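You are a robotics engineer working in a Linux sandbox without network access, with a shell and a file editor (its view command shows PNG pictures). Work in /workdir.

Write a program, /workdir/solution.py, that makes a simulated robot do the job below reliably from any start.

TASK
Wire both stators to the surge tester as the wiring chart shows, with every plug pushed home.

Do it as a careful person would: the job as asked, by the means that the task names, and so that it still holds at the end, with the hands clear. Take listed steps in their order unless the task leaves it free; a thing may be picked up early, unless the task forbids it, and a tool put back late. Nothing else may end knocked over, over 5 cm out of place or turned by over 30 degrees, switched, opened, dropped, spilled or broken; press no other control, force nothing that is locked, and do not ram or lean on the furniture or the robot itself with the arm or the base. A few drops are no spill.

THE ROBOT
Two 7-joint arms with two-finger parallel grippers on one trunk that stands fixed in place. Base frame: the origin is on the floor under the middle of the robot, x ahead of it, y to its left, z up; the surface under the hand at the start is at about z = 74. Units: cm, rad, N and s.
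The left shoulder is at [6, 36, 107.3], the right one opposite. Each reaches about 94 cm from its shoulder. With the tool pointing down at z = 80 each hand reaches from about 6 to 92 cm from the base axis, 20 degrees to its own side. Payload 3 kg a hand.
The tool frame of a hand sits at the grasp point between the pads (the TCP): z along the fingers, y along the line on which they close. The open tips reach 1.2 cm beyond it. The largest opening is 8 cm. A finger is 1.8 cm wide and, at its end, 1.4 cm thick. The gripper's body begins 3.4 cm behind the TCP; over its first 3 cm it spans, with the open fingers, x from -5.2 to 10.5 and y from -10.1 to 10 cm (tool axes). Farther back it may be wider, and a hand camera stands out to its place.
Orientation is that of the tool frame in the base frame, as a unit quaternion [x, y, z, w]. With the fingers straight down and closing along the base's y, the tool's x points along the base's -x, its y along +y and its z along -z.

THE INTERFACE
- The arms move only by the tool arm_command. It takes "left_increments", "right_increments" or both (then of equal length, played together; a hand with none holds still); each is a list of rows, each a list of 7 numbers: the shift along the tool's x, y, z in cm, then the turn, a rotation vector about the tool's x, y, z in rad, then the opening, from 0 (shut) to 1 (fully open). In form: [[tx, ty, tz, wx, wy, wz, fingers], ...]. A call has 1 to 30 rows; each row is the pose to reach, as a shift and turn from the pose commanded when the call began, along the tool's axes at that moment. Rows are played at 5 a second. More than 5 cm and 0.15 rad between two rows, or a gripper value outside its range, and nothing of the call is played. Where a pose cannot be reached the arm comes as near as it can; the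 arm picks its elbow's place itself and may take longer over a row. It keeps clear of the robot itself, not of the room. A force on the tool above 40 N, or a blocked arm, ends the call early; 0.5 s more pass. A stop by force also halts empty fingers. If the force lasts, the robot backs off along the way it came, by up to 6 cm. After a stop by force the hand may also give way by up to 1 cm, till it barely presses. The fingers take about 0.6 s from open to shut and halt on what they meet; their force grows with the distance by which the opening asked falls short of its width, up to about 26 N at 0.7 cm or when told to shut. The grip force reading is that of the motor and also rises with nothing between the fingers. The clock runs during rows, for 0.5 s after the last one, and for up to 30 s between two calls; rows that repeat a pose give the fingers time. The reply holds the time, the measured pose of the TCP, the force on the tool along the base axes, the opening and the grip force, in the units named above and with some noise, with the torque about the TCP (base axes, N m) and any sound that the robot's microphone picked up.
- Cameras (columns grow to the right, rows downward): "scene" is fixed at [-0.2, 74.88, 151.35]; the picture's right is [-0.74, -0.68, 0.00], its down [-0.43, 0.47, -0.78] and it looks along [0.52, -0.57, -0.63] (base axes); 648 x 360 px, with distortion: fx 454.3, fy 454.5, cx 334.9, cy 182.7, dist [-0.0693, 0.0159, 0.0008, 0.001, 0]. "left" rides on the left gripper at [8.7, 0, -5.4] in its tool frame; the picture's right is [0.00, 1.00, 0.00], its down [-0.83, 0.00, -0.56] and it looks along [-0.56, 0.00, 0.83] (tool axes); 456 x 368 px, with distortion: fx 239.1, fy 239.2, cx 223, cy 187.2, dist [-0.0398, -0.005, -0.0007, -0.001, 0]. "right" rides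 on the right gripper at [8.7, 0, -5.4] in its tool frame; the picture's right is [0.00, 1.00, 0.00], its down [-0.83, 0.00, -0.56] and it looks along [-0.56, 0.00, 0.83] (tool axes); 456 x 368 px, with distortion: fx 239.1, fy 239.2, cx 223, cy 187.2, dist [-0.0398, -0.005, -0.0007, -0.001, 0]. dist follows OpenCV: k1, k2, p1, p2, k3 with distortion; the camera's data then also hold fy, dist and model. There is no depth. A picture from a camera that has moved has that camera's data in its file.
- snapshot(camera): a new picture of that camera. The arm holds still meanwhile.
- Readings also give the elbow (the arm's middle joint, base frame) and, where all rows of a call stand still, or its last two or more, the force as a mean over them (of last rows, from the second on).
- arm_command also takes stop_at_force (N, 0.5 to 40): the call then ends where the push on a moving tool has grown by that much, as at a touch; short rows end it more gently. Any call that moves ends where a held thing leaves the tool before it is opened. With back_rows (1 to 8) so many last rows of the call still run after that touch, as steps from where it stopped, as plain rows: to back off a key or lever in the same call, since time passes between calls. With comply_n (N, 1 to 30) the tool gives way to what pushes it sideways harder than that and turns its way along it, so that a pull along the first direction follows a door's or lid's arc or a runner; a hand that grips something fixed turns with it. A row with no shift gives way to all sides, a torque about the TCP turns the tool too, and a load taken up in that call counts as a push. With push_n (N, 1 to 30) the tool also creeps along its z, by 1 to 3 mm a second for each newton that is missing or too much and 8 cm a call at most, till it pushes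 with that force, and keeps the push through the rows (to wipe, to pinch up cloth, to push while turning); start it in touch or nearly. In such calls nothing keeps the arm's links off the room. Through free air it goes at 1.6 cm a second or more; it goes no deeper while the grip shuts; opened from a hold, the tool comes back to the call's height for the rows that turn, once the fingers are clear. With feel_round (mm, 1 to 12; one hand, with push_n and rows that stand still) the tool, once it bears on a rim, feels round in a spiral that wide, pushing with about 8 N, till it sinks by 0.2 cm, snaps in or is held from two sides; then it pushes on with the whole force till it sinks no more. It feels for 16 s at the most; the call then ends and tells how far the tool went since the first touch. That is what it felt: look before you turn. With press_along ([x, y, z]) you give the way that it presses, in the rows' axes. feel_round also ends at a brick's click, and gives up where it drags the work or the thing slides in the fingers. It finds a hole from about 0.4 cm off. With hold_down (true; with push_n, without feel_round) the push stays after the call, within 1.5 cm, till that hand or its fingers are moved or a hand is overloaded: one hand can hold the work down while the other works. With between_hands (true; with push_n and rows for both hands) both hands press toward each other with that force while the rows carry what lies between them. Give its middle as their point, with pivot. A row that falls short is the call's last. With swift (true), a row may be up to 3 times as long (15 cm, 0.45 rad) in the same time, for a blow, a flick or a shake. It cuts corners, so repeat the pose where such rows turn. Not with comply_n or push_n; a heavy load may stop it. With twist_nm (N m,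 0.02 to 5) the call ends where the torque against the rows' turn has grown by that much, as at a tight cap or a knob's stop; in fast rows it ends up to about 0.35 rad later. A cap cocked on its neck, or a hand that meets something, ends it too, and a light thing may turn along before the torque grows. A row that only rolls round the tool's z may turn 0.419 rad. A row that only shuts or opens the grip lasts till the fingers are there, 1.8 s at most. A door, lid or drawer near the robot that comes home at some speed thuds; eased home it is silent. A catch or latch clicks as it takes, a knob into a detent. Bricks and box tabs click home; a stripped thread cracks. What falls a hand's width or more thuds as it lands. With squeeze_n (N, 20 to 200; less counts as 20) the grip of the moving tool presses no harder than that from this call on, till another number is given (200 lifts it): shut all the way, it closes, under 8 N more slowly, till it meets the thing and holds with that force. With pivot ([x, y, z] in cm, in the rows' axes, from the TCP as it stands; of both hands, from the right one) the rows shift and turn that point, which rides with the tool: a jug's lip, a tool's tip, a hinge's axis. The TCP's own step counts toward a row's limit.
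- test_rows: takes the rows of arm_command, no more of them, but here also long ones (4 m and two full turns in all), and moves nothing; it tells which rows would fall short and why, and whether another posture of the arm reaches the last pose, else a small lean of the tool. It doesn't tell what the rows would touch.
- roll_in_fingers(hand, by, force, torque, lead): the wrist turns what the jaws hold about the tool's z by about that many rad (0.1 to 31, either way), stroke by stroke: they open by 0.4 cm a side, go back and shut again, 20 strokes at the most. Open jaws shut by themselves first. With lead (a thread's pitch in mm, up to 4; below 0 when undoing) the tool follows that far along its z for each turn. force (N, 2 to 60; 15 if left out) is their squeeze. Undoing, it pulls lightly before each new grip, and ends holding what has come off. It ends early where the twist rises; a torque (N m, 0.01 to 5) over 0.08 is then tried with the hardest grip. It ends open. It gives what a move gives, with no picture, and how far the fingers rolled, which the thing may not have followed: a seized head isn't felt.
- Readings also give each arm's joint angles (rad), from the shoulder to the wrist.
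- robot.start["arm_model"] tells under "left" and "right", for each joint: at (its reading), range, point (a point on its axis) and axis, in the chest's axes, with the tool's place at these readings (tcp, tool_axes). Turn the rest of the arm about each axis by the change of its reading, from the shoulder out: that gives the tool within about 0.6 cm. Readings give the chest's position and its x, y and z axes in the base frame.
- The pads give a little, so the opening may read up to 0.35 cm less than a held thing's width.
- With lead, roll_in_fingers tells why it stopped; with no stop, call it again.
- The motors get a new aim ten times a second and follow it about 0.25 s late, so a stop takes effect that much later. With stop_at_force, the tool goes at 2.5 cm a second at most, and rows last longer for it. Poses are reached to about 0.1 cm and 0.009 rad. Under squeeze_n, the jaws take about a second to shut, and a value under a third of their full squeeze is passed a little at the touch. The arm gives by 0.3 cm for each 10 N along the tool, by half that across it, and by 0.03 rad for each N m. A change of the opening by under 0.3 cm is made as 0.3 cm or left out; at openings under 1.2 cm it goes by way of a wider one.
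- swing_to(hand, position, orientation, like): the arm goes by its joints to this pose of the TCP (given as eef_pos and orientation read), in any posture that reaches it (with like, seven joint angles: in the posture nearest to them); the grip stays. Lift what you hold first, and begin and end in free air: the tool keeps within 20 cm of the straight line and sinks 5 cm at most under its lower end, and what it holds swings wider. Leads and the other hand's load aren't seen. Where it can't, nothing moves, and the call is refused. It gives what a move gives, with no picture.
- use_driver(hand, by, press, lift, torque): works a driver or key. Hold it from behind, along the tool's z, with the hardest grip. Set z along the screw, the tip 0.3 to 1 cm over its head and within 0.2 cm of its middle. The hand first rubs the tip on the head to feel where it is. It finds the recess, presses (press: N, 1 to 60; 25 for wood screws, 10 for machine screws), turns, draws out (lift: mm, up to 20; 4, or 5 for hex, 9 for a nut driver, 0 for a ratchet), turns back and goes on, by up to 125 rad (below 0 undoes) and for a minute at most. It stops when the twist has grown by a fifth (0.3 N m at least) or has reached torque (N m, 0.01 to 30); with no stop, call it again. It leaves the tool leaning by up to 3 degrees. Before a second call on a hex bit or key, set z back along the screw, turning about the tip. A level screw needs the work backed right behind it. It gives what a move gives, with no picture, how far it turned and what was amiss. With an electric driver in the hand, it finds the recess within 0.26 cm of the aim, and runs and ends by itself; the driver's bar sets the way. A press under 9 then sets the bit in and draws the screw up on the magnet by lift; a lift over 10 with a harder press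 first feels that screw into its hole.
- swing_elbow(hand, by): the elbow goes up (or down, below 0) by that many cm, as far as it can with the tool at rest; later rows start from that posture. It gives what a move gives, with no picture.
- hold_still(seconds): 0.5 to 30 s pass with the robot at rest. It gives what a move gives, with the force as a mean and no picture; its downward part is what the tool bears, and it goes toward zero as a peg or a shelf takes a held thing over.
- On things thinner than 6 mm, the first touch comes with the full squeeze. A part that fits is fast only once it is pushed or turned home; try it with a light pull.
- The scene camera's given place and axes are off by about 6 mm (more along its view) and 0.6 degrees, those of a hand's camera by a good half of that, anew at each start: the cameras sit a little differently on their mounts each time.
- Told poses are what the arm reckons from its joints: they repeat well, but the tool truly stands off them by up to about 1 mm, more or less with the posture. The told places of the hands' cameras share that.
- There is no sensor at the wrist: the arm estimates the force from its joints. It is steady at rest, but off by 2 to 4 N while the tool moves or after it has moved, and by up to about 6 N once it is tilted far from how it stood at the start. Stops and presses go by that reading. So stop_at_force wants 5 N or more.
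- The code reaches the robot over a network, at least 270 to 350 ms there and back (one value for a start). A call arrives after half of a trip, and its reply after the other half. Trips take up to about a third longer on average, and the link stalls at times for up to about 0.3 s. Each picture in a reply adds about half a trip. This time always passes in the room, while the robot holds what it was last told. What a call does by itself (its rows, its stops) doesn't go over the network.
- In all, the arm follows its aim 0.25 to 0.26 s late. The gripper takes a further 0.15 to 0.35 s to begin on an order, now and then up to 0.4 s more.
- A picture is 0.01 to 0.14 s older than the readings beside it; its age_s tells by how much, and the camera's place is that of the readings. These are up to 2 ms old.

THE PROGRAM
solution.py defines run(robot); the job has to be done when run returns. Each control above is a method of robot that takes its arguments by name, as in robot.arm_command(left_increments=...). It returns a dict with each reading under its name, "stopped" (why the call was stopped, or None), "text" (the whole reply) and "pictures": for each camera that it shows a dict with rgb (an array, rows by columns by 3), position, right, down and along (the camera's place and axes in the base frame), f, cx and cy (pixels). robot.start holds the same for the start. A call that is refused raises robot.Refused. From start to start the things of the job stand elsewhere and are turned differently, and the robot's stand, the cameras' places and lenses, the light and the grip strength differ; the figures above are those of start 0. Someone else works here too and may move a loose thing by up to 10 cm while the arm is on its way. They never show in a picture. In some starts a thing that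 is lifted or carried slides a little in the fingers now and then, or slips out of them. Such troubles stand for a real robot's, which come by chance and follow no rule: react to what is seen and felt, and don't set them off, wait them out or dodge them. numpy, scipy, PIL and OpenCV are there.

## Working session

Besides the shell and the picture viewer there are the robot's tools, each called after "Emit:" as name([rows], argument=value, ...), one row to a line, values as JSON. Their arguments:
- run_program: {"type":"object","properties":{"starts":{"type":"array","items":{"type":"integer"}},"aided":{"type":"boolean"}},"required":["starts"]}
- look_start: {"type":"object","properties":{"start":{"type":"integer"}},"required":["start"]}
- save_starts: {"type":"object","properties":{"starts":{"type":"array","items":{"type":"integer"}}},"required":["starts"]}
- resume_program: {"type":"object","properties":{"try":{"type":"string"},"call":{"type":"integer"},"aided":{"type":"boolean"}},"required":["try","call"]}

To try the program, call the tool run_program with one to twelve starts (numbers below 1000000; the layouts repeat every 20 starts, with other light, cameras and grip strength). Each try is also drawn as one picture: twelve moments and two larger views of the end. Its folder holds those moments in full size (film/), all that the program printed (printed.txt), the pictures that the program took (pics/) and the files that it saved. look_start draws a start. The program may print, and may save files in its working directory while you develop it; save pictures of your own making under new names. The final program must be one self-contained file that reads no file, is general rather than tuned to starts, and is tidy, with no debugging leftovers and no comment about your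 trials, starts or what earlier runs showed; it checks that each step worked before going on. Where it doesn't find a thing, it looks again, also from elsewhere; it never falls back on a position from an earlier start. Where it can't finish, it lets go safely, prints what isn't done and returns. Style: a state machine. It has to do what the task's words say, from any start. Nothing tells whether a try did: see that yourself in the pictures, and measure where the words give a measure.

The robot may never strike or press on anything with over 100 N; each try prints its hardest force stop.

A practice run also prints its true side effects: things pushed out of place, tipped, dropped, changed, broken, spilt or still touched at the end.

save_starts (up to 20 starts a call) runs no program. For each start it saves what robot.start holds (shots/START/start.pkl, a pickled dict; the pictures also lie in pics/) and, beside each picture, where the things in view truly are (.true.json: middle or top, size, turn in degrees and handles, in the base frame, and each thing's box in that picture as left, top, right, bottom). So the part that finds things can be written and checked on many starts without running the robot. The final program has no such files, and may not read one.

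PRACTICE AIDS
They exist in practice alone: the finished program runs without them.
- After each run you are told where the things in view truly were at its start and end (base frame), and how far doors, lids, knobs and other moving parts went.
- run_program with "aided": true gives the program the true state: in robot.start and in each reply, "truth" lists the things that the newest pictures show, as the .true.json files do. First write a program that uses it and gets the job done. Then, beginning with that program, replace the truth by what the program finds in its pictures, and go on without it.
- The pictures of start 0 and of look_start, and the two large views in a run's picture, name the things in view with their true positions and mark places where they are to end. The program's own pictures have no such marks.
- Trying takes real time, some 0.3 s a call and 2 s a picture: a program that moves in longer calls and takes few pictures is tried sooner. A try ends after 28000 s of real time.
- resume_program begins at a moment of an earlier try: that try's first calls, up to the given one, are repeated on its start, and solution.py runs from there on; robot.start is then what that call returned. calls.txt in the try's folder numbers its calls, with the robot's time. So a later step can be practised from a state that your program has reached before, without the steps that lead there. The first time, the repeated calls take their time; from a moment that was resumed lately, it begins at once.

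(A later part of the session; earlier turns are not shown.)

```bash
cd /workdir; cat dev/parts/70_job.py
```

```text
# ---------------------------------------------------------------- the job

LEAN = 26
UPRIGHT = pointing(180, LEAN)
# Where a hand holds a plug for plugging in, in the tool's axes.
HELD = Plug([-0.1, 0, 1.0], UPRIGHT.T @ axes_along(-UP, heading(0)))
HAND_OVER = np.array([58.0, 0.0, 100.3])
LEAD_DROP = 38.7
HOVER = np.array([-0.8, 0.0, 2.2])
HOME_DEPTH = 1.8
ROCKING = np.outer(np.interp(np.arange(1, 19), (0, 5, 14, 18), (0, -0.3, 0.24, 0)), heading(0))
# Places to look for leads from, counted from the middle of the tester's row with y toward the hand's own side.
LOOKOUTS = ((-6, 24, 100), (-16, 24, 91), (0, 25, 91), (-8, 38, 94), (-20, 12, 100), (6, 26, 102))
PARKING = (-12, 32, 108)
# Spots round a socket that lie on its deck, with x toward the deck's wider side.
DECK_SPOTS = ((1.35, 0), (1.1, 0.8), (1.1, -0.8), (0.5, 1.1), (0.5, -1.1), (-0.9, 0.8), (-0.9, -0.8), (-1.15, 0))
MOST_FAILURES = 20


class GiveUp(Exception):
    """The job can't go on."""


def plugging_pose(held, tip):
    """The tool's pose that stands a held plug upright with its tip at a place."""
    axes = turn(np.cross(UPRIGHT @ held.axis, -UP)) @ UPRIGHT
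    return tip - axes @ held.tip, axes


def sits_near(held, shift, degrees):
    """Whether a plug sits in the fingers about where it is wanted."""
    return np.abs(held.middle - HELD.middle).max() < shift and held.axis @ HELD.axis > np.cos(np.radians(degrees))


def ends_of(link):
    return [("tester", link[0]), ("fixture", link[1])]


class Job:
    """The state machine: each state is a method that returns the next one.

    A link is a line of the chart: tester socket, fixture socket and colour. lifter is the hand that holds a plug as it
    lay; held tells for each hand that holds a plug upright how it sits there, or None if it must be taken anew."""

    def __init__(self, robot):
        self.arms = Arms(robot)
        self.rows, self.white, self.overview = {}, {}, {}
        self.chart, self.wiring = None, []
        self.filled = {}
        self.link, self.lifter, self.held = None, None, {}
        self.failures, self.missed = 0, []

    def run(self, state):
        while state:
            try:
                state = state()
            except Interrupted as reason:
                self.note_failure(reason, weight=4)
                state = self.take_stock if self.wiring else self.survey

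    def note_failure(self, reason, weight=1):
        self.failures += weight
        if self.failures > MOST_FAILURES:
            raise GiveUp(str(reason))

    # ------------------------------------------------------------ what is known

    @property
    def to_do(self):
        return [link for link in self.wiring if not all(end in self.filled for end in ends_of(link))]

    @property
    def colour(self):
        return self.link[2]

    @property
    def holder(self):
        return self.lifter or next(iter(self.held))

    def socket(self, hand, end):
        return socket_places(end[0], self.rows[hand][end[0]])[end[1]]

    def beside(self, hand, offset):
        """A place counted from the middle of the tester's row, with y toward the hand's own side."""
        return np.r_[self.rows[hand]["tester"][:2], 0] + np.multiply(offset, (1, SIDE[hand], 1))

    def over_leads(self, hand, lookout=LOOKOUTS[0]):
        return self.beside(hand, lookout), pointing(-90 * SIDE[hand], 28)

    def obstacles(self, hand):
        return Obstacles(self.rows[hand], self.chart, self.filled)

    def park(self):
        """Take both empty hands up and to their sides, and bring the arms back into an easy posture."""
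        self.arms.move(**{hand: [self.over_leads(hand, PARKING)] for hand in HANDS})
        for hand in HANDS:
            self.arms.unwind(hand, self.over_leads(hand, PARKING))

    def holds(self, hand):
        return self.arms.opening[hand] == 0 and self.arms.width(hand) > 0.15

    def take_stock(self):
        """Choose the next step by what the hands still hold."""
        self.arms.wait(0.5)
        self.held = {hand: plug for hand, plug in self.held.items() if self.holds(hand)}
        if self.lifter and not self.holds(self.lifter):
            self.lifter = None
        holders = [hand for hand in HANDS if hand in self.held or hand == self.lifter]
        for hand in HANDS:
            if self.holds(hand) and hand not in holders:
                self.arms.grip(hand, 2.4)
        if self.link and any(end in self.filled for end in ends_of(self.link)):
            return self.plug_in if any(self.held.values()) else self.unplug
        if len(holders) == 2:
            return self.hand_over if self.lifter else self.bring_down
        return self.hang_up if holders else self.choose_lead

    # ------------------------------------------------------------ getting to know the bench

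    def survey(self):
        for hand in HANDS:
            self.arms.opening[hand] = 8
            self.arms.move(**{OTHER[hand]: [(np.array([46, -42 * SIDE[hand], 112]), pointing(90 * SIDE[hand], 28))]})
            self.measure_rows(hand)
        return self.study_chart

    def measure_rows(self, hand):
        """Find both rows of sockets with a hand's camera, and from several sides learn how the camera sits."""
        side = SIDE[hand]
        for place in ((52, -3, 104), (60, -10, 104), (46, 8, 106), (64, 10, 108), (46, -16, 106)):
            self.arms.move(**{hand: [(np.array(place, float), pointing(-170 * side, 30))]})
            view = self.arms.look(hand)
            found = {row: search_row(view, row) for row in SOCKETS}
            if min(fit for _, fit in found.values()) > 0.74:
                break
        else:
            raise Interrupted("the sockets were not found")
        rows = {row: pose for row, (pose, _) in found.items()}
        middle, sightings = (rows["tester"][:3] + rows["fixture"][:3]) / 2 * (1, 1, 0), []
        stations = [None, ((-5, 7, 89), 180, 30), ((-5, -7, 89), 180, 30), ((-3, 0, 95), 135, 52), ((0, 3, 94), 80, 10),
                    ((0, 0, 93), 25, 10)]
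        for station in stations:
            if station:
                offset, yaw, lean = station
                self.arms.move(**{hand: [(middle + np.multiply(offset, (1, side, 1)), pointing(-yaw * side, lean))]})
                view = self.arms.look(hand)
            sightings += [(view, row, find_rings(view, row, rows[row], 1.1)) for row in SOCKETS]
            self.arms.mount_error[hand], rows, misfit = calibrate(sightings, rows)
        self.arms.move(**{hand: [(middle + (0, 8 * side, 104), pointing(-60 * side, 20))]})
        if misfit > 0.6 or sum(len(rings) for _, _, rings in sightings) < 30:
            raise Interrupted("the sockets could not be measured")
        self.rows[hand], self.white[hand] = rows, white_level(sightings[0][0], rows["tester"])

    def study_chart(self):
        for offset, lean in (((-2, 33, 106), 68), ((0, 27, 104), 76), ((-6, 38, 112), 60), ((0, 12, 112), 60)):
            self.arms.move(left=[(self.beside("left", offset), pointing(180, lean))], right=[self.over_leads("right")])
            view = self.arms.look("left")
            self.chart, fit = find_chart(view, self.white["left"])
            self.wiring = read_chart(view, self.white["left"], self.chart) if fit > 0.45 else []
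            if self.wiring:
                return self.choose_lead
        raise Interrupted("the chart could not be read")

    # ------------------------------------------------------------ taking a lead from the table

    def lying_plugs(self, view, colour, centre, half):
        obstacles = self.obstacles(view.hand)
        return [plug for plug in find_lying(view, self.white[view.hand], colour, centre, half)
                if not obstacles.hides(plug.middle, view)]

    def plan_grasp(self, view, colour, plug):
        return plan_grasp(view, self.white[view.hand], colour, plug, self.obstacles(view.hand), self.missed)

    def options(self, view):
        """The ways to take one of the wanted leads in a picture: cost, link and grasp.

        The chart's order costs least, but of leads that cross, the one on top goes first."""
        links = {link[2]: link for link in reversed(self.to_do)}
        found = [(colour, grasp, *free_part(view, self.white[view.hand], colour, plug)) for colour in links
                 for plug in self.lying_plugs(view, colour, view.at_height(view.centre, TABLE_Z), 32)
                 if (grasp := self.plan_grasp(view, colour, plug))]
        for colour, grasp, length, crossing in found:
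            rank = min(self.to_do.index(links[name]) for name, _, _, others in found if colour in others)
            covered = max(free for name, _, free, _ in found if name in crossing) - length
            doubt = max(0.7 - grasp.plug.support, 0)
            yield 1.5 * rank + 0.3 * grasp.cost + 0.5 * covered + 60 * doubt, links[colour], grasp

    def choose_lead(self):
        self.arms.rise(94)
        if self.arms.pop_heard or not self.to_do:
            return self.inspect
        self.link = next((link for link in self.to_do if any(end in self.filled for end in ends_of(link))), None)
        if self.link:
            return self.unplug
        self.arms.opening = {hand: 0.5 for hand in HANDS}
        self.park()
        for lookout in LOOKOUTS:
            self.arms.move(**{hand: [self.over_leads(hand, lookout)] for hand in HANDS})
            views = {hand: self.arms.look(hand) for hand in HANDS}
            self.overview = views if lookout is LOOKOUTS[0] else self.overview
            options = [option for view in views.values() for option in self.options(view)]
            if options:
                _, self.link, grasp = min(options, key=lambda option: option[0])
                return lambda: self.pick_up(grasp)
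        raise GiveUp("no lead was found")

    def pick_up(self, planned):
        hand, (position, axes) = planned.hand, planned.pose
        self.arms.opening[hand] = planned.opening
        height = 6 + 0.7 * planned.on_cord * np.linalg.norm(position - planned.plug.middle)
        self.arms.move(**{hand: [(np.r_[position[:2], 94], axes), (position + height * UP, axes)]})
        view = self.arms.look(hand)
        plugs = self.lying_plugs(view, self.colour, planned.plug.middle, 4)
        plug = min(plugs, key=lambda plug: np.linalg.norm(plug.middle - planned.plug.middle), default=None)
        grasp = plug and np.linalg.norm(plug.middle - planned.plug.middle) < 1.8 and self.plan_grasp(view, self.colour, plug)
        if grasp:
            position, axes = grasp.pose
            self.arms.opening[hand] = grasp.opening
            self.arms.move(step=2, **{hand: [(position + 5 * UP, axes), (position + 1.8 * UP, axes)]})
            self.arms.creep(hand, [grasp.pose], 10, 0.3)
            self.arms.grip(hand, 0)
            if self.holds(hand) and grasp.fits(self.arms.width(hand)):
                self.lifter = None if grasp.on_cord else hand
                return (lambda: self.draw_back(hand)) if grasp.on_cord else self.hang_up
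            self.arms.grip(hand, grasp.opening)
        self.missed.append(position)
        self.note_failure("a lead could not be picked up")
        return self.choose_lead

    def draw_back(self, hand):
        """Draw a cord back along the table, so that its plug comes away from what it lay against."""
        position, axes = self.arms.pose(hand)
        end = position + drawing_back(axes)
        self.arms.creep(hand, [(position + 1.2 * UP, axes), (end + 1.2 * UP, axes), (end + 0.6 * UP, axes)], 10)
        self.arms.grip(hand, 1.3)
        self.missed.append(position)
        self.note_failure("a plug could not be brought into the open")
        return self.choose_lead

    def lay_down(self):
        """Lay the held lead out along the emptiest strip of the table on its hand's side."""
        hand = self.holder
        view, yaw = self.overview[hand], -90 * SIDE[hand]
        leads = any_lead(view.rgb, self.white[hand])
        x = min(range(-18, 1, 3), key=lambda x: view.sample(level_grid(self.beside(hand, (x, 32, TABLE_Z)), 4, 12, 0.2), leads).sum())
        path = [(self.beside(hand, (x, y, z)), pointing(yaw, lean)) for y, z, lean in ((20, 125, -40), (44, 118, -20), (37, 97, 0), (26, 81, 0))]
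        self.arms.move(step=3, **{hand: path, OTHER[hand]: [self.over_leads(OTHER[hand])]})
        self.arms.feel(hand, -5 * UP, 6, 0.25)
        self.arms.grip(hand, 7)
        self.lifter, self.held = None, {}
        return self.choose_lead

    # ------------------------------------------------------------ getting both plugs upright into the hands

    def hang_up(self):
        """Raise the held end of the lead until the other plug hangs free in front of the other hand."""
        holder = self.holder
        taker, side = OTHER[holder], SIDE[holder]
        position, axes = self.arms.pose(holder)
        self.arms.opening[taker] = 7
        self.arms.rise(94, [taker])
        if self.lifter:
            top = HAND_OVER + (0, 2 * side, LEAD_DROP)
            outward = np.r_[min(position[0], 70), position[1], 0] + 4 * axes[:, 0] * (1, 1, 0)
            path = [(top, pointing(-90 * side, -80))]
            if position[2] < 110:
                path[:0] = [(position + 8 * UP, axes), (outward + 102 * UP, axes), (outward + 122 * UP, pointing(-90 * side, -40))]
            near = HAND_OVER + (0, side, 0)
        else:
            path = [(np.r_[position[:2], max(position[2], 118)], axes), (HAND_OVER + (0, 2 * side, 31), UPRIGHT)]
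            near = HAND_OVER + UP
        waiting = HAND_OVER + (-15, -22 * side, 9), pointing(160 * side, 45)
        self.arms.move(step=3.2, **{holder: path, taker: [waiting]})
        return lambda: self.take_hanging(taker, near)

    def watch(self, hand, near):
        """The hanging plug, seen from two sides once it has stopped swinging. None if it doesn't show."""
        white, side = self.white[hand], SIDE[hand]
        for place in (near, near + (-4, 0, 8), near + (4, -8 * side, 0), near + (-4, 8 * side, -3)):
            watching = place + (-13, 3 * side, 3), pointing(180, 60)
            self.arms.move(**{hand: [watching]})
            last, missed = None, 0
            while missed < 8 and self.holds(OTHER[hand]):
                view = self.arms.look(hand)
                plug = find_hanging(view, white, self.colour, place, 12)
                if plug and last and np.linalg.norm(view.project(plug.middle) - view.project(last.middle)) < 2.5:
                    self.arms.move(step=3, **{hand: [(plug.middle + (-8, 7 * side, -1), pointing(180 - 25 * side, 50))]})
                    closer = self.arms.look(hand)
                    second = find_hanging(closer, white, self.colour, plug.middle, 5)
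                    located = second and locate([view, closer], white, self.colour, [plug, second])
                    if located and located.support > 0.8 - 0.05 * missed:
                        return located
                    watching = plug.middle + (-13, 3 * side, 3), pointing(180, 60)
                    self.arms.move(**{hand: [watching]})
< truncated lines 297-386 >
...t hang."""
        giver, holder, side = self.lifter, OTHER[self.lifter], SIDE[self.lifter]

        def at(x, y, z):
            return HAND_OVER + (x, y * side, z)

        raised, lowered = pointing(-90 * side, -80), pointing(180, 72)
        rolling = axes_along([0.45, -0.5 * side, -0.74], [1, side, 0])
        self.arms.move(step=3, **{
            holder: [(at(*place), UPRIGHT) for place in ((-4, -5, 10), (-5, -6, 17), (-3, -7, 20), (0, -7, 22), (0, -5, 25), (0, -2, 31))],
            giver: [(at(0, 9, 32.7), raised), (at(0, 13, 20), raised), (at(-2, 13, 14), raised), (at(-6, 10, 11.2), rolling),
                    (at(-7, 6, 8.3), lowered), (at(-5, 4, 4.3), lowered)]})
        self.arms.grip(giver, 7)
        self.lifter = None
        return lambda: self.take_hanging(giver, at(0, 1, 1))

    def bring_down(self):
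        """Bring the two hands, each with its plug, side by side, feeling whether the cord has caught on one of them."""
        def at(y, **heights):
            return {hand: [(HAND_OVER + (0, y * SIDE[hand], z), UPRIGHT)] for hand, z in heights.items()}

        lower, upper = sorted(HANDS, key=lambda hand: self.arms.pose(hand)[0][2])
        if self.arms.pose(upper)[0][2] > 115:
            self.arms.move(step=3, **at(8.5, **{lower: 2, upper: 18}))
            try:
                self.arms.move(step=0.5, guard=8, **at(12.5, **{lower: 6, upper: 8}))
            except Touched:
                self.note_failure("the cord caught on a hand")
                self.held = {hand: None for hand in HANDS}
        return self.plug_in if all(self.held.values()) else self.let_hang

    def let_hang(self):
        """A hand whose plug sits badly goes beneath the other one and lets the plug hang, to take it anew."""
        hand = next(hand for hand in HANDS if self.held[hand] is None)
        holder, side = OTHER[hand], SIDE[hand]

        def at(x, y, z):
            return HAND_OVER + (x, y * side, z), UPRIGHT

        self.arms.rise(94)
        self.arms.move(step=3, **{hand: [at(0, 11.5, 7), at(0, 8.5, 2), at(0, 2, 3)], holder: [at(0, -11.5, 7), at(0, -8.5, 18), at(0, -2, 31)]})
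        self.arms.grip(hand, 7)
        del self.held[hand]
        self.arms.move(step=3, **{hand: [at(-3, 2, 1), at(-4, 6, 1), at(-11, 6, 4)]})
        return lambda: self.take_hanging(hand, HAND_OVER + UP)

    # ------------------------------------------------------------ plugging in

    def hand_for(self, end):
        """The hand that serves an end of the lead, so that the hands needn't cross and the slack falls outward."""
        tester, fixture = (self.socket("left", end) for end in ends_of(self.link))
        leftward = tester[1] - fixture[1]
        if abs(leftward) < 3:
            leftward = self.rows["left"]["tester"][1] - tester[1]
        hand = "left" if leftward > 0 else "right"
        reaches = min(spare_reach(hand, *plugging_pose(HELD, tester + rise * UP)) for rise in (-HOME_DEPTH, 12)) > 2
        return hand if reaches == (end[0] == "tester") else OTHER[hand]

    def approach(self, hand, end, height, step):
        """Bring a hand's plug over a socket. The other hand, if it holds the lead too, keeps to its own side."""
        socket = self.socket(hand, end)
        places = {hand: socket + HOVER * (1, 1, 0) + height * UP, OTHER[hand]: socket + (-2, -23 * SIDE[hand], 11)}
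        self.arms.move(step=step, **{hand: [plugging_pose(plug, places[hand])] for hand, plug in self.held.items()})

    def plug_in(self):
        end = next(end for end in ends_of(self.link) if end not in self.filled)
        hand = self.hand_for(end) if len(self.held) == 2 else self.holder
        self.approach(hand, end, 12, 3.5)
        self.follow_row(self.arms.look(hand), end[0], anywhere=True)
        self.approach(hand, end, HOVER[2], 3)
        if not self.push_home(hand, end):
            self.note_failure("a plug would not go in")
            self.held[hand] = None
            return self.take_stock
        self.filled[end] = self.colour
        self.arms.grip(hand, 2.4)
        del self.held[hand]
        if self.link not in self.to_do:
            self.link, self.failures = None, 0
        return lambda: self.withdraw(hand, self.arms.pose(hand))

    def withdraw(self, hand, start, tries=0):
        """Draw the empty hand up from among the cords and take it aside, feeling whether a loop has caught on it."""
        (position, axes), side = start, SIDE[hand]
        path = [(position + way, axes) for way in (-4 * axes[:, 2], (-10, 3 * side, 23), (-9, 22 * side, 25))]
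        if self.arms.creep(hand, path[1:] if tries else path, 9, 1.6):
            return self.take_stock
        self.note_failure("a cord caught on a hand")
        self.slip_out(hand, position[2] + 5, tries)
        return lambda: self.withdraw(hand, start, tries + 1)

    def slip_out(self, hand, lowest, tries):
        """Feel which way a caught loop pulls, go that way to slacken it, and back the fingers out of it."""
        self.arms.shift(hand, 0.5 * UP, 0.25)
        self.arms.wait(0.5)
        position, pull = self.arms.pose(hand)[0], self.arms.force(hand) * (1, 1, 0)
        way = turn(0.8 * np.sin(2.4 * tries) * UP) @ pull / max(np.linalg.norm(pull), 5)
        axes = turn(np.cross(UPRIGHT[:, 2], unit(0.7 * way - UP))) @ UPRIGHT
        self.arms.shift(hand, -0.8 * UP, 0.4)
        self.arms.creep(hand, [(np.r_[position[:2], max(position[2] - 2.5, lowest)] + 5 * way, axes)], 9, 1)
        self.arms.creep(hand, [(self.arms.pose(hand)[0] - 9 * axes[:, 2], axes)], 9, 1)

    def follow_row(self, view, row, anywhere=False):
        """Put a row's pose right by its empty rings in a picture. With anywhere, also if it has been moved far."""
        def sighted(pose):
            rings = find_rings(view, row, pose, 1.0, 0.85)
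            return pose, {k: view.at_height(pixel, pose[2]) for k, pixel in rings.items() if (row, k) not in self.filled}

        known = self.rows[view.hand][row].copy()
        pose, rings = sighted(known)
        if anywhere and len(rings) < sum((row, k) not in self.filled for k in range(8)):
            elsewhere, others = sighted(search_row(view, row)[0] * (1, 1, 0, 1) + known * (0, 0, 1, 0))
            if len(others) > max(len(rings), 3) and np.linalg.norm(elsewhere - known) > 1:
                pose, rings = elsewhere, others
        if rings:
            change = fit_row(row, pose, rings) - known
            for hand in HANDS if np.linalg.norm(change) > 0.25 else [view.hand]:
                self.rows[hand][row] = self.rows[hand][row] + change

    def tip(self, hand):
        return self.held[hand].carried_by(*self.arms.pose(hand)).tip

    def aim(self, hand, place):
        """Stand the held plug upright with its tip over a place, as nearly as the arm can."""
        for _ in range(3):
            self.arms.move(step=1, **{hand: [plugging_pose(self.held[hand], place)]})
            if np.linalg.norm((self.tip(hand) - place)[:2]) < 0.06:
                break

    def survey_socket(self, hand, end):
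        """From just over a socket: its place, and the points round it at which cords show."""
        view = self.arms.look(hand)
        self.follow_row(view, end[0])
        socket = self.socket(hand, end)
        return socket, cords_around(view, self.white[hand], socket, ring_tint(*end))

    def touch_deck(self, hand, end, cords):
        """Learn how the plug sits in the fingers by touching the deck with its pin, at a free spot by the socket."""
        socket = self.socket(hand, end)
        facing = turn((self.rows[hand][end[0]][3] + (0 if end[0] == "tester" else np.pi)) * UP)
        spots = sorted((socket + facing @ (*spot, 0) for spot in DECK_SPOTS), key=lambda spot: -min(distance_to(cords, spot), 0.7))
        rises = []
        for spot in (spots[0], next(spot for spot in spots if np.linalg.norm(spot - spots[0]) > 1.3)):
            if rises:
                self.arms.shift(hand, UP, 0.5)
            self.arms.move(step=1, **{hand: [plugging_pose(self.held[hand], spot + max(1.0, self.tip(hand)[2] - spot[2] - 1) * UP)]})
            if not self.arms.feel(hand, -2.4 * UP, 6, 0.14):
                return False
            rises.append(self.tip(hand)[2] - socket[2])
            if rises[-1] < 0.22:
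                break
        held = self.held[hand]
        slid = Plug(held.middle + min(rises) * held.axis, held.axes)
        seen = self.measure_held(self.arms.look(hand), slid, socket[2] + rises[-1] - min(rises))
        likely = seen and np.linalg.norm(seen.tip - slid.tip) < 0.35
        self.held[hand] = seen if seen and seen.support > (0.55 if likely else 0.72) else slid
        self.arms.shift(hand, 0.9 * UP, 0.5)
        return sits_near(self.held[hand], 0.95, 12)

    def sweep(self, hand, end, reach):
        """Push the cords off a socket by leading the pin round it, just over the deck."""
        (row, index), socket = end, self.socket(hand, end)
        facing = turn(self.rows[hand][row][3] * UP)
        left, right = (1.15 if (row, index + step) in self.filled else min(reach, 2.2) for step in (-1, 1))
        angles = np.radians(np.arange(0, 451, 30))
        ring = np.c_[np.cos(angles) * np.where(np.cos(angles) > 0, reach, 1.9),
                     np.sin(angles) * np.where(np.sin(angles) > 0, left, right), 0 * angles] @ facing.T
        self.aim(hand, socket + 0.7 * UP)
        self.aim(hand, socket + 0.14 * UP)
        self.arms.creep(hand, [plugging_pose(self.held[hand], socket + way + 0.14 * UP) for way in (*ring, ring[-1] / 3)], 7, 0.55)
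        self.arms.shift(hand, 0.6 * UP, 0.5)

    def insert(self, hand, place):
        """Lower the pin at a place and push. Tells how deep it went and whether it snapped in."""
        self.aim(hand, place + 0.6 * UP)
        self.arms.feel(hand, -1.9 * UP, 7, 0.14)
        self.arms.press(hand, 12, 1.2)
        snapped, depth = self.arms.heard("snap"), place[2] - self.tip(hand)[2]
        for stroke in range(4 if depth > 0.5 else 0):
            self.arms.press(hand, 23, rocking=ROCKING if stroke in (1, 2) and not snapped else None)
            last, depth = depth, place[2] - self.tip(hand)[2]
            snapped |= self.arms.heard("snap")
            if depth - last < 0.05 and (snapped or stroke):
                break
        self.arms.ease(hand)
        return depth, snapped

    def push_home(self, hand, end):
        """Put the held plug into the socket beneath it and push it home. Tells whether that worked."""
        offsets = ((0, 0), (0, 0), (-0.22, 0), (0.22, 0), (0, 0.2), (0, -0.2), (-0.42, 0), (0.42, 0))
        misses, reach = 0, 0
        for _ in offsets:
            socket, cords = self.survey_socket(hand, end)
            if not self.touch_deck(hand, end, cords):
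                return False
            if reach or distance_to(cords, socket) < 1.25:
                self.sweep(hand, end, max(reach, 2))
            depth, snapped = self.insert(hand, socket + (*offsets[misses], 0))
            if snapped and depth > HOME_DEPTH - 0.12:
                return True
            self.pull_out(hand, depth + 1.6)
            self.arms.move(step=1, **{hand: [plugging_pose(self.held[hand], socket + HOVER)]})
            if depth > 0.5:
                reach = min(max(reach + 1, 2.5), 4.5)
            else:
                misses += 1
        return False

    def pull_out(self, hand, by):
        heard_before = self.arms.pop_heard
        self.arms.shift(hand, by * UP, 0.5)
        self.arms.pop_heard = heard_before

    def unplug(self):
        """Pull the lead's one plugged end out again, to take its other end anew."""
        end = next(end for end in ends_of(self.link) if end in self.filled)
        hand = OTHER[self.holder] if self.held else self.hand_for(end)
        side, socket = SIDE[hand], self.socket(hand, end)
        position, axes = plugging_pose(HELD, socket - HOME_DEPTH * UP)
        self.arms.opening[hand] = 2.4
        self.arms.rise(94)
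        self.arms.move(step=3, **{OTHER[hand]: [plugging_pose(HELD, socket + (-2, -23 * side, 11))]})
        self.arms.move(step=3, **{hand: [(position + (-8, 3 * side, 16), axes), (position - 6 * axes[:, 2], axes)]})
        self.arms.creep(hand, [(position, axes)], 8)
        self.arms.grip(hand, 0)
        if not 1.02 < self.arms.width(hand) < 1.7:
            self.arms.grip(hand, 2.4)
            self.arms.shift(hand, -6 * axes[:, 2], 2)
            raise Interrupted("a plug could not be pulled out")
        self.pull_out(hand, 4)
        del self.filled[end]
        held = self.arms.width(hand) <= 1.21 and self.measure_held(self.arms.look(hand), HELD)
        self.held[hand] = held if held and sits_near(held, 0.45, 7) else None
        self.arms.rise(94)
        return self.take_stock

    # ------------------------------------------------------------ checking

    def inspect(self):
        """Look the sockets over from four sides, and count those that don't hold their plugs as still to do."""
        views = []
        self.park()
        for hand in HANDS:
            self.arms.opening[hand] = 7
            for offset, yaw in (((-9, 6, 103), 0), ((0, 6, 103), -180)):
                self.arms.move(**{hand: [(self.beside(hand, offset), pointing(yaw * SIDE[hand], 0))]})
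                views.append(self.arms.look(hand))
            self.arms.move(**{hand: [self.over_leads(hand, PARKING)]})
        empty = {(row, k) for view in views for row, pose in self.rows[view.hand].items()
                 for k in find_rings(view, row, pose, 0.6, 0.82)}
        for end, colour in list(self.filled.items()):
            shown = max(plug_shown(view, self.white[view.hand], colour, self.socket(view.hand, end)) for view in views)
            if end in empty or shown < 0.5:
                del self.filled[end]
                self.note_failure("a plug has come out")
        self.arms.pop_heard = False
        return self.choose_lead if self.to_do else None

    def let_go(self):
        """Set what the hands still hold down on the tester, and take them clear of it."""
        holders = [hand for hand in HANDS if self.holds(hand)]
        places = {hand: self.beside(hand, (-1, 11, 94) if hand in holders else PARKING) for hand in HANDS}
        with suppress(Interrupted):
            self.arms.move(step=2, guard=12, **{hand: [(place, UPRIGHT)] for hand, place in places.items()})
        for hand in holders:
            with suppress(Interrupted):
                self.arms.feel(hand, -12 * UP, 6, 0.4)
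            with suppress(Interrupted):
                self.arms.grip(hand, 7)
                self.arms.feel(hand, 20 * UP, 9, 1)


def run(robot):
    job = Job(robot)
    try:
        job.run(job.survey)
    except GiveUp as reason:
        if job.wiring:
            job.let_go()
        left = [f"{SOCKETS['tester'][k]} to {SOCKETS['fixture'][j]}" for k, j, _ in job.to_do]
        print(f"Not wired: {', '.join(left) or 'any of the leads'}, because {reason}.")
```

```bash
cd /workdir; sed -n 295,390p dev/parts/70_job.py
```

```text
                    watching = plug.middle + (-13, 3 * side, 3), pointing(180, 60)
                    self.arms.move(**{hand: [watching]})
                    plug, missed = None, missed + 1
                missed += 1 if plug or last else 4
                self.arms.wait(0.5 + 0.3 * missed)
                last = plug
        return None

    def take_hanging(self, hand, near, tries=0, turns=0):
        """Take the hanging plug upright. One whose cord is bent toward the hand's camera is first turned round."""
        holder = OTHER[hand]
        plug = tries < 6 and self.watch(hand, near)
        if plug and pitch_of(plug, facing_of(plug)) < -9:
            position, axes = self.arms.pose(holder)
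            self.arms.move(**{holder: [(position, turn(np.radians(60) * SIDE[holder] * (-1) ** turns * UP) @ axes)]})
            plug, turns = self.watch(hand, plug.middle), turns + 1
        if not plug:
            self.note_failure("the hanging plug could not be taken")
            return self.lay_down if self.holds(holder) else self.take_stock
        if self.grip_hanging(hand, plug, np.interp(tries, (1, 4), (1, 1.6))):
            return self.take_stock
        self.note_failure("the hanging plug could not be gripped")
        return lambda: self.take_hanging(hand, plug.middle, tries + 1, turns)

    def grip_hanging(self, hand, plug, leeway):
        """Grip a hanging plug, coming from the hand's own side so that the cord passes inside its camera.

        Tells whether it sits well; if not, the hand pulls a kinked cord straight, lets go and draws back."""
        facing = facing_of(plug)
        pitch = np.clip(pitch_of(plug, facing), -2, 40)
        aside = np.clip(1.2 - 4 * SIDE[hand] * plug.axis @ facing[:, 1], 0.5, 2)
        sag = min(2 * (plug.axis @ facing[:, 1]) ** 2, 0.5)
        bend = np.degrees(np.arccos(-plug.axis[2]))

        def at(x, y, z=0):
            axes = facing @ pointing(180, LEAN + pitch)
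            return plug.middle - axes @ HELD.middle + facing @ (x, y * SIDE[hand], z - sag), axes

        way_in = [at(-3.7, 7), at(-3, aside + 0.3), at(0, aside)]
        self.arms.move(step=3, **{hand: way_in})
        if not self.arms.is_at(hand, way_in[-1]):
            self.arms.move(step=3, **{hand: [at(-4, 7), at(-10, 24, 8)]})
            self.arms.unwind(hand, at(-10, 24, 8))
            self.arms.move(step=3, **{hand: way_in})
        for _ in range(3):
            seen = find_hanging(self.arms.look(hand), self.white[hand], self.colour, plug.middle, 5, plug.axes)
            error = (seen.middle - plug.middle) @ facing * (1, 1, 0) if seen else np.zeros(3)
            plug = Plug(plug.middle + facing @ error, plug.axes)
            if abs(error[0]) > 0.25 or abs(error[1]) > 1.5:
                self.arms.move(step=1, **{hand: [at(0, aside)]})
            self.arms.grip(hand, 0)
            flat = 1.02 < self.arms.width(hand) <= 1.21
            held = self.holds(hand) and self.measure_held(self.arms.look(hand), HELD)
            if flat and held and sits_near(held, 0.45 * leeway, 7 * leeway):
                self.held[hand] = held
                return True
            if bend > 32 and self.holds(hand):
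                pitch, flat = -0.3 * pitch, False
                self.arms.move(step=1, **{hand: [at(0, aside)]})
                self.arms.feel(hand, -(1.5 + bend / 18) * UP, 5, 0.25)
            self.arms.grip(hand, 7)
            if not (flat and held):
                break
            gripped = held.carried_by(*self.arms.pose(hand))
            plug.middle = gripped.middle - aside * SIDE[hand] * facing[:, 1] + sag * UP
            pitch = max(pitch_of(gripped, facing), -2)
            self.arms.move(step=1, **{hand: [at(0, aside)]})
        self.arms.move(step=3, **{hand: [at(-3, aside), at(-4, 5), at(-11, 5, 1)]})
        return False

    def measure_held(self, view, guess, tip_height=None):
        """The plug between a hand's fingers, in the tool's axes. None if it doesn't show.

        tip_height is where the pin's tip is known to be, from a touch."""
        pose, share = self.arms.pose(view.hand), colour_share(view.rgb, self.white[view.hand], self.colour)

        def fit(start):
            if tip_height is not None:
                start = Plug(start.middle + (tip_height - start.tip[2]) * UP, start.axes)
            return fit_plug([view], [share], start, [0.6, 0.06, 0.6 if tip_height is None else 0.002, 0.015, 0.15, 0.15])

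        fits = []
        for slide, pivot in ((0, 0), (-0.6, 0), (0.6, 0), (0, -0.15), (0, 0.15), (0, -0.3), (0, 0.3)):
            axis = turn([0, pivot, 0]) @ (guess.axis * (1, 0, 1))
            fits.append(fit(Plug(guess.middle * (1, 0, 1) + slide * axis, axes_along(axis, (1, 0, 0))).carried_by(*pose)))
        plug = max(fits, key=lambda plug: plug.support)
        if tip_height is not None:
            plug = fit(plug)
        return plug.seen_from(*pose) if plug.support > 0.45 else None

    def hand_over(self):
        """The hand that picked the lead up brings its end beneath the other hand and lets it hang."""
        giver, holder, side = self.lifter, OTHER[self.lifter], SIDE[self.lifter]

        def at(x, y, z):
            return HAND_OVER + (x, y * side, z)
```

```bash
cd /workdir; cat dev/parts/50_grasps.py dev/parts/40_plugs.py
```

```text
# ---------------------------------------------------------------- room for the hands

def box_points(low, high, spacing=1.6):
    """Points on the faces of a box."""
    ticks = [np.linspace(a, b, int(np.ceil((b - a) / spacing)) + 1) for a, b in zip(low, high)]
    points = np.stack(np.meshgrid(*ticks), -1).reshape(-1, 3)
    return points[np.any(np.isclose(points, low) | np.isclose(points, high), axis=1)]


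# The hand behind its fingertips, in the tool's axes: knuckles, body, the box on its back, the camera and the wrist.
HAND_POINTS = np.vstack([box_points((-1.1, -4, -3.6), (1.1, 4, -2)), box_points((-2.2, -10.2, -6), (2.2, 10.2, -3.6)),
                         box_points((-3.2, -10.2, -10.5), (3.2, 10.2, -6), 3), box_points((-5.2, -2.1, -8.2), (-2.9, 2.1, -4.2)),
                         box_points((7.5, -1.3, -8), (11, 1.3, -4.5)), box_points((-5, -5, -25), (5, 5, -10.5), 5)])


def finger_points(opening):
    return np.vstack([box_points((-0.9, y, -2), (0.9, y + 1.4, 1.2)) for y in (opening / 2, -opening / 2 - 1.4)])


class Obstacles:
    """The tester, the fixture with its stators, the plugs in their sockets and the chart, as boxes."""

    SHAPES = {"tester": [((-4, -16, -5), (7.1, 16, 0)), ((7.1, -16, -5), (18.5, 16, 7))],
              "fixture": [((-3.2, -16.5, -6), (2, 16.5, 0)), ((-14.2, -13.2, -6), (-3.2, 13.2, 2.6)),
                          ((-15, -15.5, -6), (2, 15.5, -4.4))]}

    def __init__(self, rows, chart, filled):
        self.boxes = [(rows[row][:3], turn(rows[row][3] * UP), *corners) for row in rows for corners in self.SHAPES[row]]
        self.boxes += [(socket_places(row, rows[row])[k], np.eye(3), (-0.7, -0.7, 0), (0.7, 0.7, 4.5)) for row, k in filled]
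        foot, facing = np.r_[chart[:2], TABLE_Z], turn(chart[2] * UP)
        width, height = CHART_SIZE
        self.boxes += [(foot, facing @ turn([0, CHART_LEAN, 0]), (0, -width / 2, 0), (15, width / 2, height))]

    def clearance(self, points):
        """Each point's distance from the nearest box, below 0 inside."""
        gaps = []
        for origin, axes, low, high in self.boxes:
            local = (points - origin) @ axes
            beyond = np.maximum(low - local, local - high)
            gaps.append(np.linalg.norm(np.maximum(beyond, 0), axis=-1) + np.minimum(beyond.max(-1), 0))
        return np.min(gaps, axis=0)

    def hides(self, point, view):
        return self.clearance(np.linspace(point, view.position, 60)).min() < -0.3


def spare_reach(hand, position, axes):
    """How much farther the arm could stretch with the tool in this pose."""
    flange = position - 20.7 * axes[:, 2] - (6, 36 * SIDE[hand], 107.3)
    along = flange @ axes[:, 2]
    return 71.5 - np.hypot(np.linalg.norm(flange - along * axes[:, 2]) - 8.8, along)


def within_wrist_range(hand, position, yaw):
    bearing = np.degrees(np.arctan2(position[1] - 36 * SIDE[hand], position[0] - 6))
    counted = np.degrees(split_yaw(hand, pointing(yaw))[0])
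    return -105 < -SIDE[hand] * (counted - bearing) < 195


class Grasp:
    """A way to take hold of a lying lead: by a plug, or by the cord behind it so as to draw the plug back into the open."""

    def __init__(self, hand, plug, on_cord, pose, opening, cost):
        self.hand, self.plug, self.on_cord, self.pose, self.opening, self.cost = hand, plug, on_cord, pose, opening, cost

    def fits(self, width):
        """Whether the shut fingers stand as wide as what they were to take."""
        return 0.15 < width < 0.55 if self.on_cord else 0.9 < width < 1.7


def plan_grasp(view, white, colour, plug, obstacles, missed):
    """The best grasp on a lying plug or on the cord behind it, with the camera on the cord's side. None if there is none.

    missed holds the places at which grasps have failed."""
    hand, leads = view.hand, np.maximum(any_lead(view.rgb, white) - 0.25, 0)

    def crowding(point, way, length, near, far):
        along, across = np.meshgrid(np.linspace(-length, length, 17), np.linspace(near, far, 8))
        return max(view.sample(point + along[..., None] * way + side * across[..., None] * np.cross(UP, way), leads).mean()
                   for side in (1, -1))

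    places = [(back, plug.at([0, 0, -back]), plug.axis) for back in (0.3, -0.5, 0.9)]
    places += follow_cord(view, colour_share(view.rgb, white, colour), plug, 14)[3::2]
    turns = [(skew, lean, roll) for skew in (0, -12, 12, -24, 24) for lean in (0, -12, 15, -24, 30) for roll in (0, -9, 9)]
    trials = [(0.3 * abs(back - 0.3) ** 0.5 + 1.5 * (back > 2) + (skew / 25) ** 2 + (lean / 30) ** 2 + (roll / 8) ** 2,
               back > 2, point, way, skew, lean, roll) for back, point, way in places for skew, lean, roll in turns]
    best = None
    for cost, on_cord, point, way, skew, lean, roll in sorted(trials, key=lambda trial: trial[0]):
        if best and cost >= best.cost:
            break
        yaw = np.degrees(np.arctan2(way[1], way[0])) + skew
        axes = pointing(yaw, lean) @ turn([np.radians(roll), 0, 0])
        opening = (1.3 if on_cord else 2.1) + abs(skew) / 35
        fingers = finger_points(opening) @ axes.T
        level = axes[:, 2] * [1, 1, 0]
        position = np.r_[(point - 0.7 * level)[:2], TABLE_Z - fingers[:, 2].min() + (0.0 if on_cord else 0.2)]
        stops = [position, position + drawing_back(axes)] if on_cord else [position]
        if (on_cord and roll) or not within_wrist_range(hand, position, yaw):
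            continue
        if min(spare_reach(hand, stop + lift * UP, axes) for stop in stops for lift in (0, 6)) < 0:
            continue
        body = HAND_POINTS @ axes.T
        room = min(position[2] + body[:, 2].min() - TABLE_Z - 1,
                   *(obstacles.clearance(stop + np.vstack([body, fingers])).min() for stop in stops))
        if room < 0.2:
            continue
        underneath = crowding(point, heading(np.radians(yaw)), 1.1, opening / 2 - 0.1, opening / 2 + 1.5)
        cost += 35 * underneath + 400 * underneath ** 2
        cost += 35 * crowding(point, way, 2.5, 0.5, 1.1) if on_cord else 0
        cost += 4 * max(1.5 - room, 0) + 3 * sum(np.linalg.norm(position - place) < 1.5 for place in missed)
        if not best or cost < best.cost:
            best = Grasp(hand, plug, on_cord, (position, axes), opening, cost)
    return best


def drawing_back(axes):
    """The shift by which a hand that holds a lying cord draws its plug back."""
    return 7 * unit(axes[:, 0] * (1, 1, 0))


# ---------------------------------------------------------------- plugs

BODY_LENGTH, BODY_WIDTH, CORNER, PIN_LENGTH = 2.88, 1.15, 0.3, 1.86
WHOLE_LEAD = 42.0
# Each colour's place in the plane of log(red / green) and log(yellow / blue), with white at the origin.
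CHROMA = {"red": (0.85, 0.48), "yellow": (0.14, 1.05), "blue": (-0.38, -0.62), "green": (-0.42, 0.26)}


def colour_share(rgb, white, colour):
    """How much pixels are of a lead's colour: about 1 on the lead, and 0 on greys and on the other colours."""
    level = np.log(rgb * (white.mean() / white) + 4)
    a, b = level[..., 0] - level[..., 1], (level[..., 0] + level[..., 1]) / 2 - level[..., 2]
    size = np.hypot(*CHROMA[colour])
    ca, cb = np.array(CHROMA[colour]) / size
    along, across = a * ca + b * cb, np.abs(a * cb - b * ca)
    return np.clip((along - 2 * np.maximum(across - 0.05 - 0.15 * along, 0)) / size, 0, 1).astype(np.float32)


def any_lead(rgb, white):
    return np.max([colour_share(rgb, white, colour) for colour in COLOURS], axis=0)


def body_corners():
    """Points round both ends of a plug's body. Its middle is the origin, and z runs toward the pin."""
    angles = np.radians(np.arange(4)[:, None] * 90 + np.linspace(0, 90, 7))
    middles = np.radians(np.arange(4)[:, None] * 90 + 45)
    reach = (BODY_WIDTH / 2 - CORNER) * np.sqrt(2)
    ring = np.c_[(reach * np.cos(middles) + CORNER * np.cos(angles)).ravel(),
                 (reach * np.sin(middles) + CORNER * np.sin(angles)).ravel()]
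    return np.vstack([np.c_[ring, np.full(len(ring), z)] for z in (-BODY_LENGTH / 2, BODY_LENGTH / 2)])


BODY_CORNERS = body_corners()


class Plug:
    """A plug's pose: the middle of its body, and its axes with z toward the pin."""

    def __init__(self, middle, axes, support=0.0):
        self.middle, self.axes, self.support = np.asarray(middle, float), axes, support

    def at(self, local):
        return self.middle + np.asarray(local, float) @ self.axes.T

    def moved(self, change):
        return Plug(self.at(change[:3]), self.axes @ turn(change[3:]))

    def seen_from(self, position, axes):
        return Plug((self.middle - position) @ axes, axes.T @ self.axes, self.support)

    def carried_by(self, position, axes):
        return Plug(position + axes @ self.middle, axes @ self.axes, self.support)

    @property
    def axis(self):
        return self.axes[:, 2]

    @property
    def tip(self):
        return self.at([0, 0, BODY_LENGTH / 2 + PIN_LENGTH])


def facing_of(plug):
    """The level axes, nearest to those of the base, in which the flats of a hanging plug lie square."""
    level = turn(np.cross(plug.axis, -UP)) @ plug.axes
    return turn(((np.arctan2(level[1, 0], level[0, 0]) + np.pi / 4) % (np.pi / 2) - np.pi / 4) * UP)


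def pitch_of(plug, facing):
    """How far a hanging plug's pin points forward, in degrees."""
    return np.degrees(np.arctan2(plug.axis @ facing[:, 0], -plug.axis[2]))


def outline(view, plug, count=90):
    """Points of the body's outline in the plug's axes with their outward normals in the picture, but for pin and cord."""
    pixels = view.project(plug.at(BODY_CORNERS))
    hull = cv2.convexHull(pixels.astype(np.float32), returnPoints=False).ravel()
    loop = np.r_[hull, hull[0]]
    sides = np.diff(pixels[loop], axis=0)
    run = np.r_[0, np.cumsum(np.linalg.norm(sides, axis=1))]
    stations = (np.arange(count) + 0.5) / count * run[-1]
    local = np.column_stack([np.interp(stations, run, BODY_CORNERS[loop, k]) for k in range(3)])
    normals = sides[np.searchsorted(run, stations) - 1] @ np.array([[0, -1], [1, 0]])
    normals /= np.linalg.norm(normals, axis=1)[:, None] + 1e-9
    points = view.project(plug.at(local))
    normals *= np.sign(((points - pixels.mean(0)) * normals).sum(1))[:, None]
    scale = view.focal[0] / np.linalg.norm(plug.middle - view.position)
    keep = view.sees(plug.at(local), 6)
    for ends, radius in (((-1.5, -3.5), 0.36), ((1.5, 3.3), 0.24)):
        stem = view.project(plug.at([[0, 0, z] for z in np.linspace(*ends, 12)]))
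        keep &= np.linalg.norm((points + 1.5 * normals)[:, None] - stem, axis=2).min(1) > radius * scale + 1
    return local[keep], normals[keep]


def find_edges(view, share, points, normals, reach):
    """How far along each normal the plug's colour ends, and whether it plainly does so within reach (pixels)."""
    offsets = np.arange(-reach - 3, reach + 3.1, 0.5)
    across = (points[:, None] + normals[:, None] * offsets[None, :, None]).astype(np.float32)
    shares = cv2.remap(share, across[..., 0], across[..., 1], cv2.INTER_LINEAR)
    rgb = cv2.remap(view.rgb, across[..., 0], across[..., 1], cv2.INTER_LINEAR)
    inner = np.arange(6, len(offsets) - 6)
    drop = sum(shares[:, inner - k] - shares[:, inner + k] for k in (1, 2, 3, 4)) / 4
    best = np.argmax(drop - 0.1 * np.abs(offsets[inner]) / reach, axis=1)
    rows = np.arange(len(points))
    window = rgb[rows[:, None], inner[best][:, None] + np.arange(-6, 7)]
    inside, outside = window[:, :3].mean(1), window[:, -3:].mean(1)
    contrast = inside - outside
    cover = ((window[:, 2:-2] - outside[:, None]) * contrast[:, None]).sum(2) / ((contrast ** 2).sum(1) + 1)[:, None]
    refined = np.clip(cover, -0.2, 1.2).sum(1) * 0.5 - 2.25
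    return offsets[inner[best]] + refined, (drop[rows, best] > 0.25) & (np.abs(refined) < 1.5)


def fit_plug(views, shares, guess, spread, reaches=(8, 5, 3, 2, 2)):
    """Fit a plug's outline to pictures. spread is how far it may be from the guess, along and about its own axes."""
    change = np.zeros(6)
    for reach in reaches:
        plug, marks, tried = guess.moved(change), [], 0
        for view, share in zip(views, shares):
            local, normals = outline(view, plug)
            if len(local) < 10:
                return Plug(guess.middle, guess.axes)
            points = view.project(plug.at(local))
            offsets, plain = find_edges(view, share, points, normals, reach)
            marks.append((view, local[plain], normals[plain], (points + normals * offsets[:, None])[plain]))
            tried += len(local)

        def misfit(trial):
            moved = guess.moved(trial)
            return np.concatenate([((view.project(moved.at(local)) - edges) * normals).sum(1)
                                   for view, local, normals, edges in marks])

        for _ in range(3):
            errors = misfit(change)
            slopes = np.column_stack([(misfit(change + 1e-4 * d) - errors) / 1e-4 for d in np.eye(6)])
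            weights = 1 / (1 + (errors / (0.25 * reach)) ** 2) / 0.7 ** 2
            firmness = np.diag(1 / np.square(spread))
            change = change - np.linalg.solve(slopes.T @ (slopes * weights[:, None]) + firmness,
                                              slopes.T @ (errors * weights) + firmness @ change)
    plug = guess.moved(change)
    plug.support = np.exp(-0.5 * (misfit(change) / 0.6) ** 2).sum() / tried
    return plug


def thick_spots(share, least, most=6):
    """The patches of a colour that are at least so many pixels in radius: middle, radius and lengthwise direction."""
    radius = cv2.distanceTransform((share > 0.45).astype(np.uint8), cv2.DIST_L2, 5)
    spots = []
    while radius.max() >= least and len(spots) < most:
        peak = np.unravel_index(np.argmax(radius), radius.shape)
        labels, _ = ndimage.label(radius > 0.7 * radius[peak])
        core = labels == labels[peak]
        pixels = np.argwhere(core)[:, ::-1]
        spread = pixels - pixels.mean(0)
        spots.append((pixels.mean(0), radius[peak], np.linalg.eigh(spread.T @ spread)[1][:, 1]))
        radius[cv2.distanceTransform((~core).astype(np.uint8), cv2.DIST_L2, 5) < 1.2 * radius[peak]] = 0
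    return spots


def find_hanging(view, white, colour, near, within, axes=None):
    """The plug that hangs pin down within some distance of a place, or None. axes is how it is thought to be turned."""
    share, best = colour_share(view.rgb, white, colour), None
    scale = view.focal[0] / np.linalg.norm(near - view.position)
    for pixel, radius, lengthwise in thick_spots(share, 0.3 * scale):
        ray = view.ray(pixel)
        middle = view.position + ray * view.focal[0] * 0.62 / radius / (ray @ view.axes[:, 2])
        if axes is not None:
            middle = view.position + ray * (near[2] - view.position[2]) / ray[2]
        if np.linalg.norm(middle - near) > within + 3:
            continue
        across = unit(np.cross(ray, view.ray(pixel + lengthwise)))
        guesses = [axes_along(axis, heading(roll)) for axis in (-UP, across * across[2] - UP) for roll in (0, np.pi / 4)]
        for guess in guesses if axes is None else [axes]:
            plug = fit_plug([view], [share], Plug(middle, guess), [2, 2, 2, 0.2, 0.2, 0.4], (10, 8, 5, 3, 2, 2))
            if np.linalg.norm(plug.middle - near) < within and plug.support > (best.support if best else 0.5):
                best = plug
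    return best


def locate(views, white, colour, sightings):
    """A hanging plug's pose from two views, given how each of them shows it alone."""
    across = [np.eye(3) - np.outer(*[unit(plug.middle - view.position)] * 2) for view, plug in zip(views, sightings)]
    middle = np.linalg.solve(sum(across), sum(a @ view.position for a, view in zip(across, views)))
    shares = [colour_share(view.rgb, white, colour) for view in views]
    axis = unit(sum(plug.axis for plug in sightings))
    fits = [fit_plug(views, shares, Plug(middle, axes_along(axis, heading(roll))), [1, 1, 1, 0.3, 0.3, 0.4], (6, 4, 3, 2, 2))
            for roll in np.radians([0, 30, 60])]
    return max(fits, key=lambda fit: fit.support)


def cord_side(view, share, plug):
    """How much more of the lead's colour lies behind a plug's body than ahead of it."""
    along, across = np.meshgrid(np.r_[1.7:2.4:0.1, 3.6:4.4:0.2], np.linspace(-0.6, 0.6, 9))
    sideways = unit(np.cross(plug.axis, plug.middle - view.position))
    behind, ahead = (view.sample(plug.middle + sign * along[..., None] * plug.axis + across[..., None] * sideways, share)
                     for sign in (-1, 1))
    return behind.mean() - ahead.mean()


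def find_lying(view, white, colour, centre, half):
    """The plugs of a colour that lie flat on the table within a square."""
    step, found = 0.1, []
    share = colour_share(view.rgb, white, colour)
    grid = level_grid([centre[0], centre[1], TABLE_Z + 0.6], half, half, step)
    for pixel, radius, lengthwise in thick_spots(view.sample(grid, share), 0.36 / step, 14):
        if radius * step > 0.95:
            continue
        plug = Plug(grid[0, 0] + step * np.r_[pixel[::-1], 0], axes_along(np.r_[lengthwise[::-1], 0], UP))
        plug = fit_plug([view], [share], plug, [0.1, 1, 1, 0.4, 0.05, 0.1], (5, 3, 2, 2))
        if cord_side(view, share, plug) < 0:
            plug = plug.moved(np.array([0, 0, 0, np.pi, 0, 0]))
        plug = fit_plug([view], [share], plug, [0.1, 1, 1, 0.4, 0.05, 0.1], (3, 2, 2))
        if plug.support > 0.55 and all(np.linalg.norm(plug.middle - other.middle) > 1 for other in found):
            found.append(plug)
    return found


def free_part(view, white, colour, plug):
    """About how much of a lying lead shows in one piece with a plug, and its colour with those of leads that cross it."""
    step = 0.1
    grid = level_grid([*plug.middle[:2], TABLE_Z + 0.3], 24, 24, step)
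    shares = {name: view.sample(grid, colour_share(view.rgb, white, name)) for name in COLOURS}
    labels, _ = ndimage.label(shares[colour] > 0.2, np.ones((3, 3)))
    piece = (labels == labels[len(grid) // 2, len(grid) // 2]).astype(np.uint8)
    edges, _ = cv2.findContours(piece, cv2.RETR_LIST, cv2.CHAIN_APPROX_NONE)
    length = sum(cv2.arcLength(edge, True) for edge in edges) * step / 2
    around = cv2.dilate(piece, np.ones((13, 13))) > cv2.dilate(piece, np.ones((3, 3)))
    crossing = {name for name in COLOURS if length < WHOLE_LEAD and (shares[name][around] > 0.35).sum() > 8}
    return min(length, WHOLE_LEAD), crossing | {colour}


def follow_cord(view, share, plug, length):
    """Places along the cord of a lying plug: distance from the body's middle, point and direction toward the plug."""
    point, angle = plug.at([0, 0, -2.5]), np.arctan2(-plug.axis[1], -plug.axis[0])
    places = []
    for back in np.arange(3.0, length, 0.5):
        point[2] = max(TABLE_Z + 0.2, point[2] - 0.05)
        angles = angle + np.radians(np.arange(-24, 25, 4))
        ways = np.array([heading(a) for a in angles])
        shown = view.sample(point + ways[:, None] * np.linspace(0.5, 1.4, 7)[:, None], share).mean(1)
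        if shown.max() < 0.2:
            break
        angle = np.average(angles, weights=np.maximum(shown - 0.7 * shown.max(), 0))
        point = point + 0.5 * heading(angle)
        places.append((back, point.copy(), -heading(angle)))
    return places


def cords_around(view, white, socket, tint):
    """The points just over the deck round a socket at which a cord shows. tint is the colour of the socket's ring."""
    grid = level_grid(socket + 0.2 * UP, 2.6, 2.6, 0.1)
    rgb = cv2.GaussianBlur(view.sample(grid), (0, 0), 0.8)
    off_ring = np.linalg.norm((grid - socket)[..., :2], axis=-1) > 1.15
    shown = np.max([colour_share(rgb + 8, white, colour) * (off_ring | (colour != tint)) for colour in COLOURS], axis=0) > 0.4
    return grid[ndimage.binary_opening(shown, np.ones((2, 2)))]


def plug_shown(view, white, colour, socket):
    """The part of a plug's body that shows in its colour, if it stands in a socket."""
    across = unit(np.cross(socket - view.position, UP))
    body = socket + np.linspace(1.6, 2.7, 8)[:, None, None] * UP + np.linspace(-0.35, 0.35, 5)[:, None] * across
    return (colour_share(view.sample(body), white, colour) > 0.3).mean()


def distance_to(points, place):
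    """The level distance from a place to the nearest of some points."""
    return np.linalg.norm((points - place)[:, :2], axis=1).min(initial=np.inf)
```

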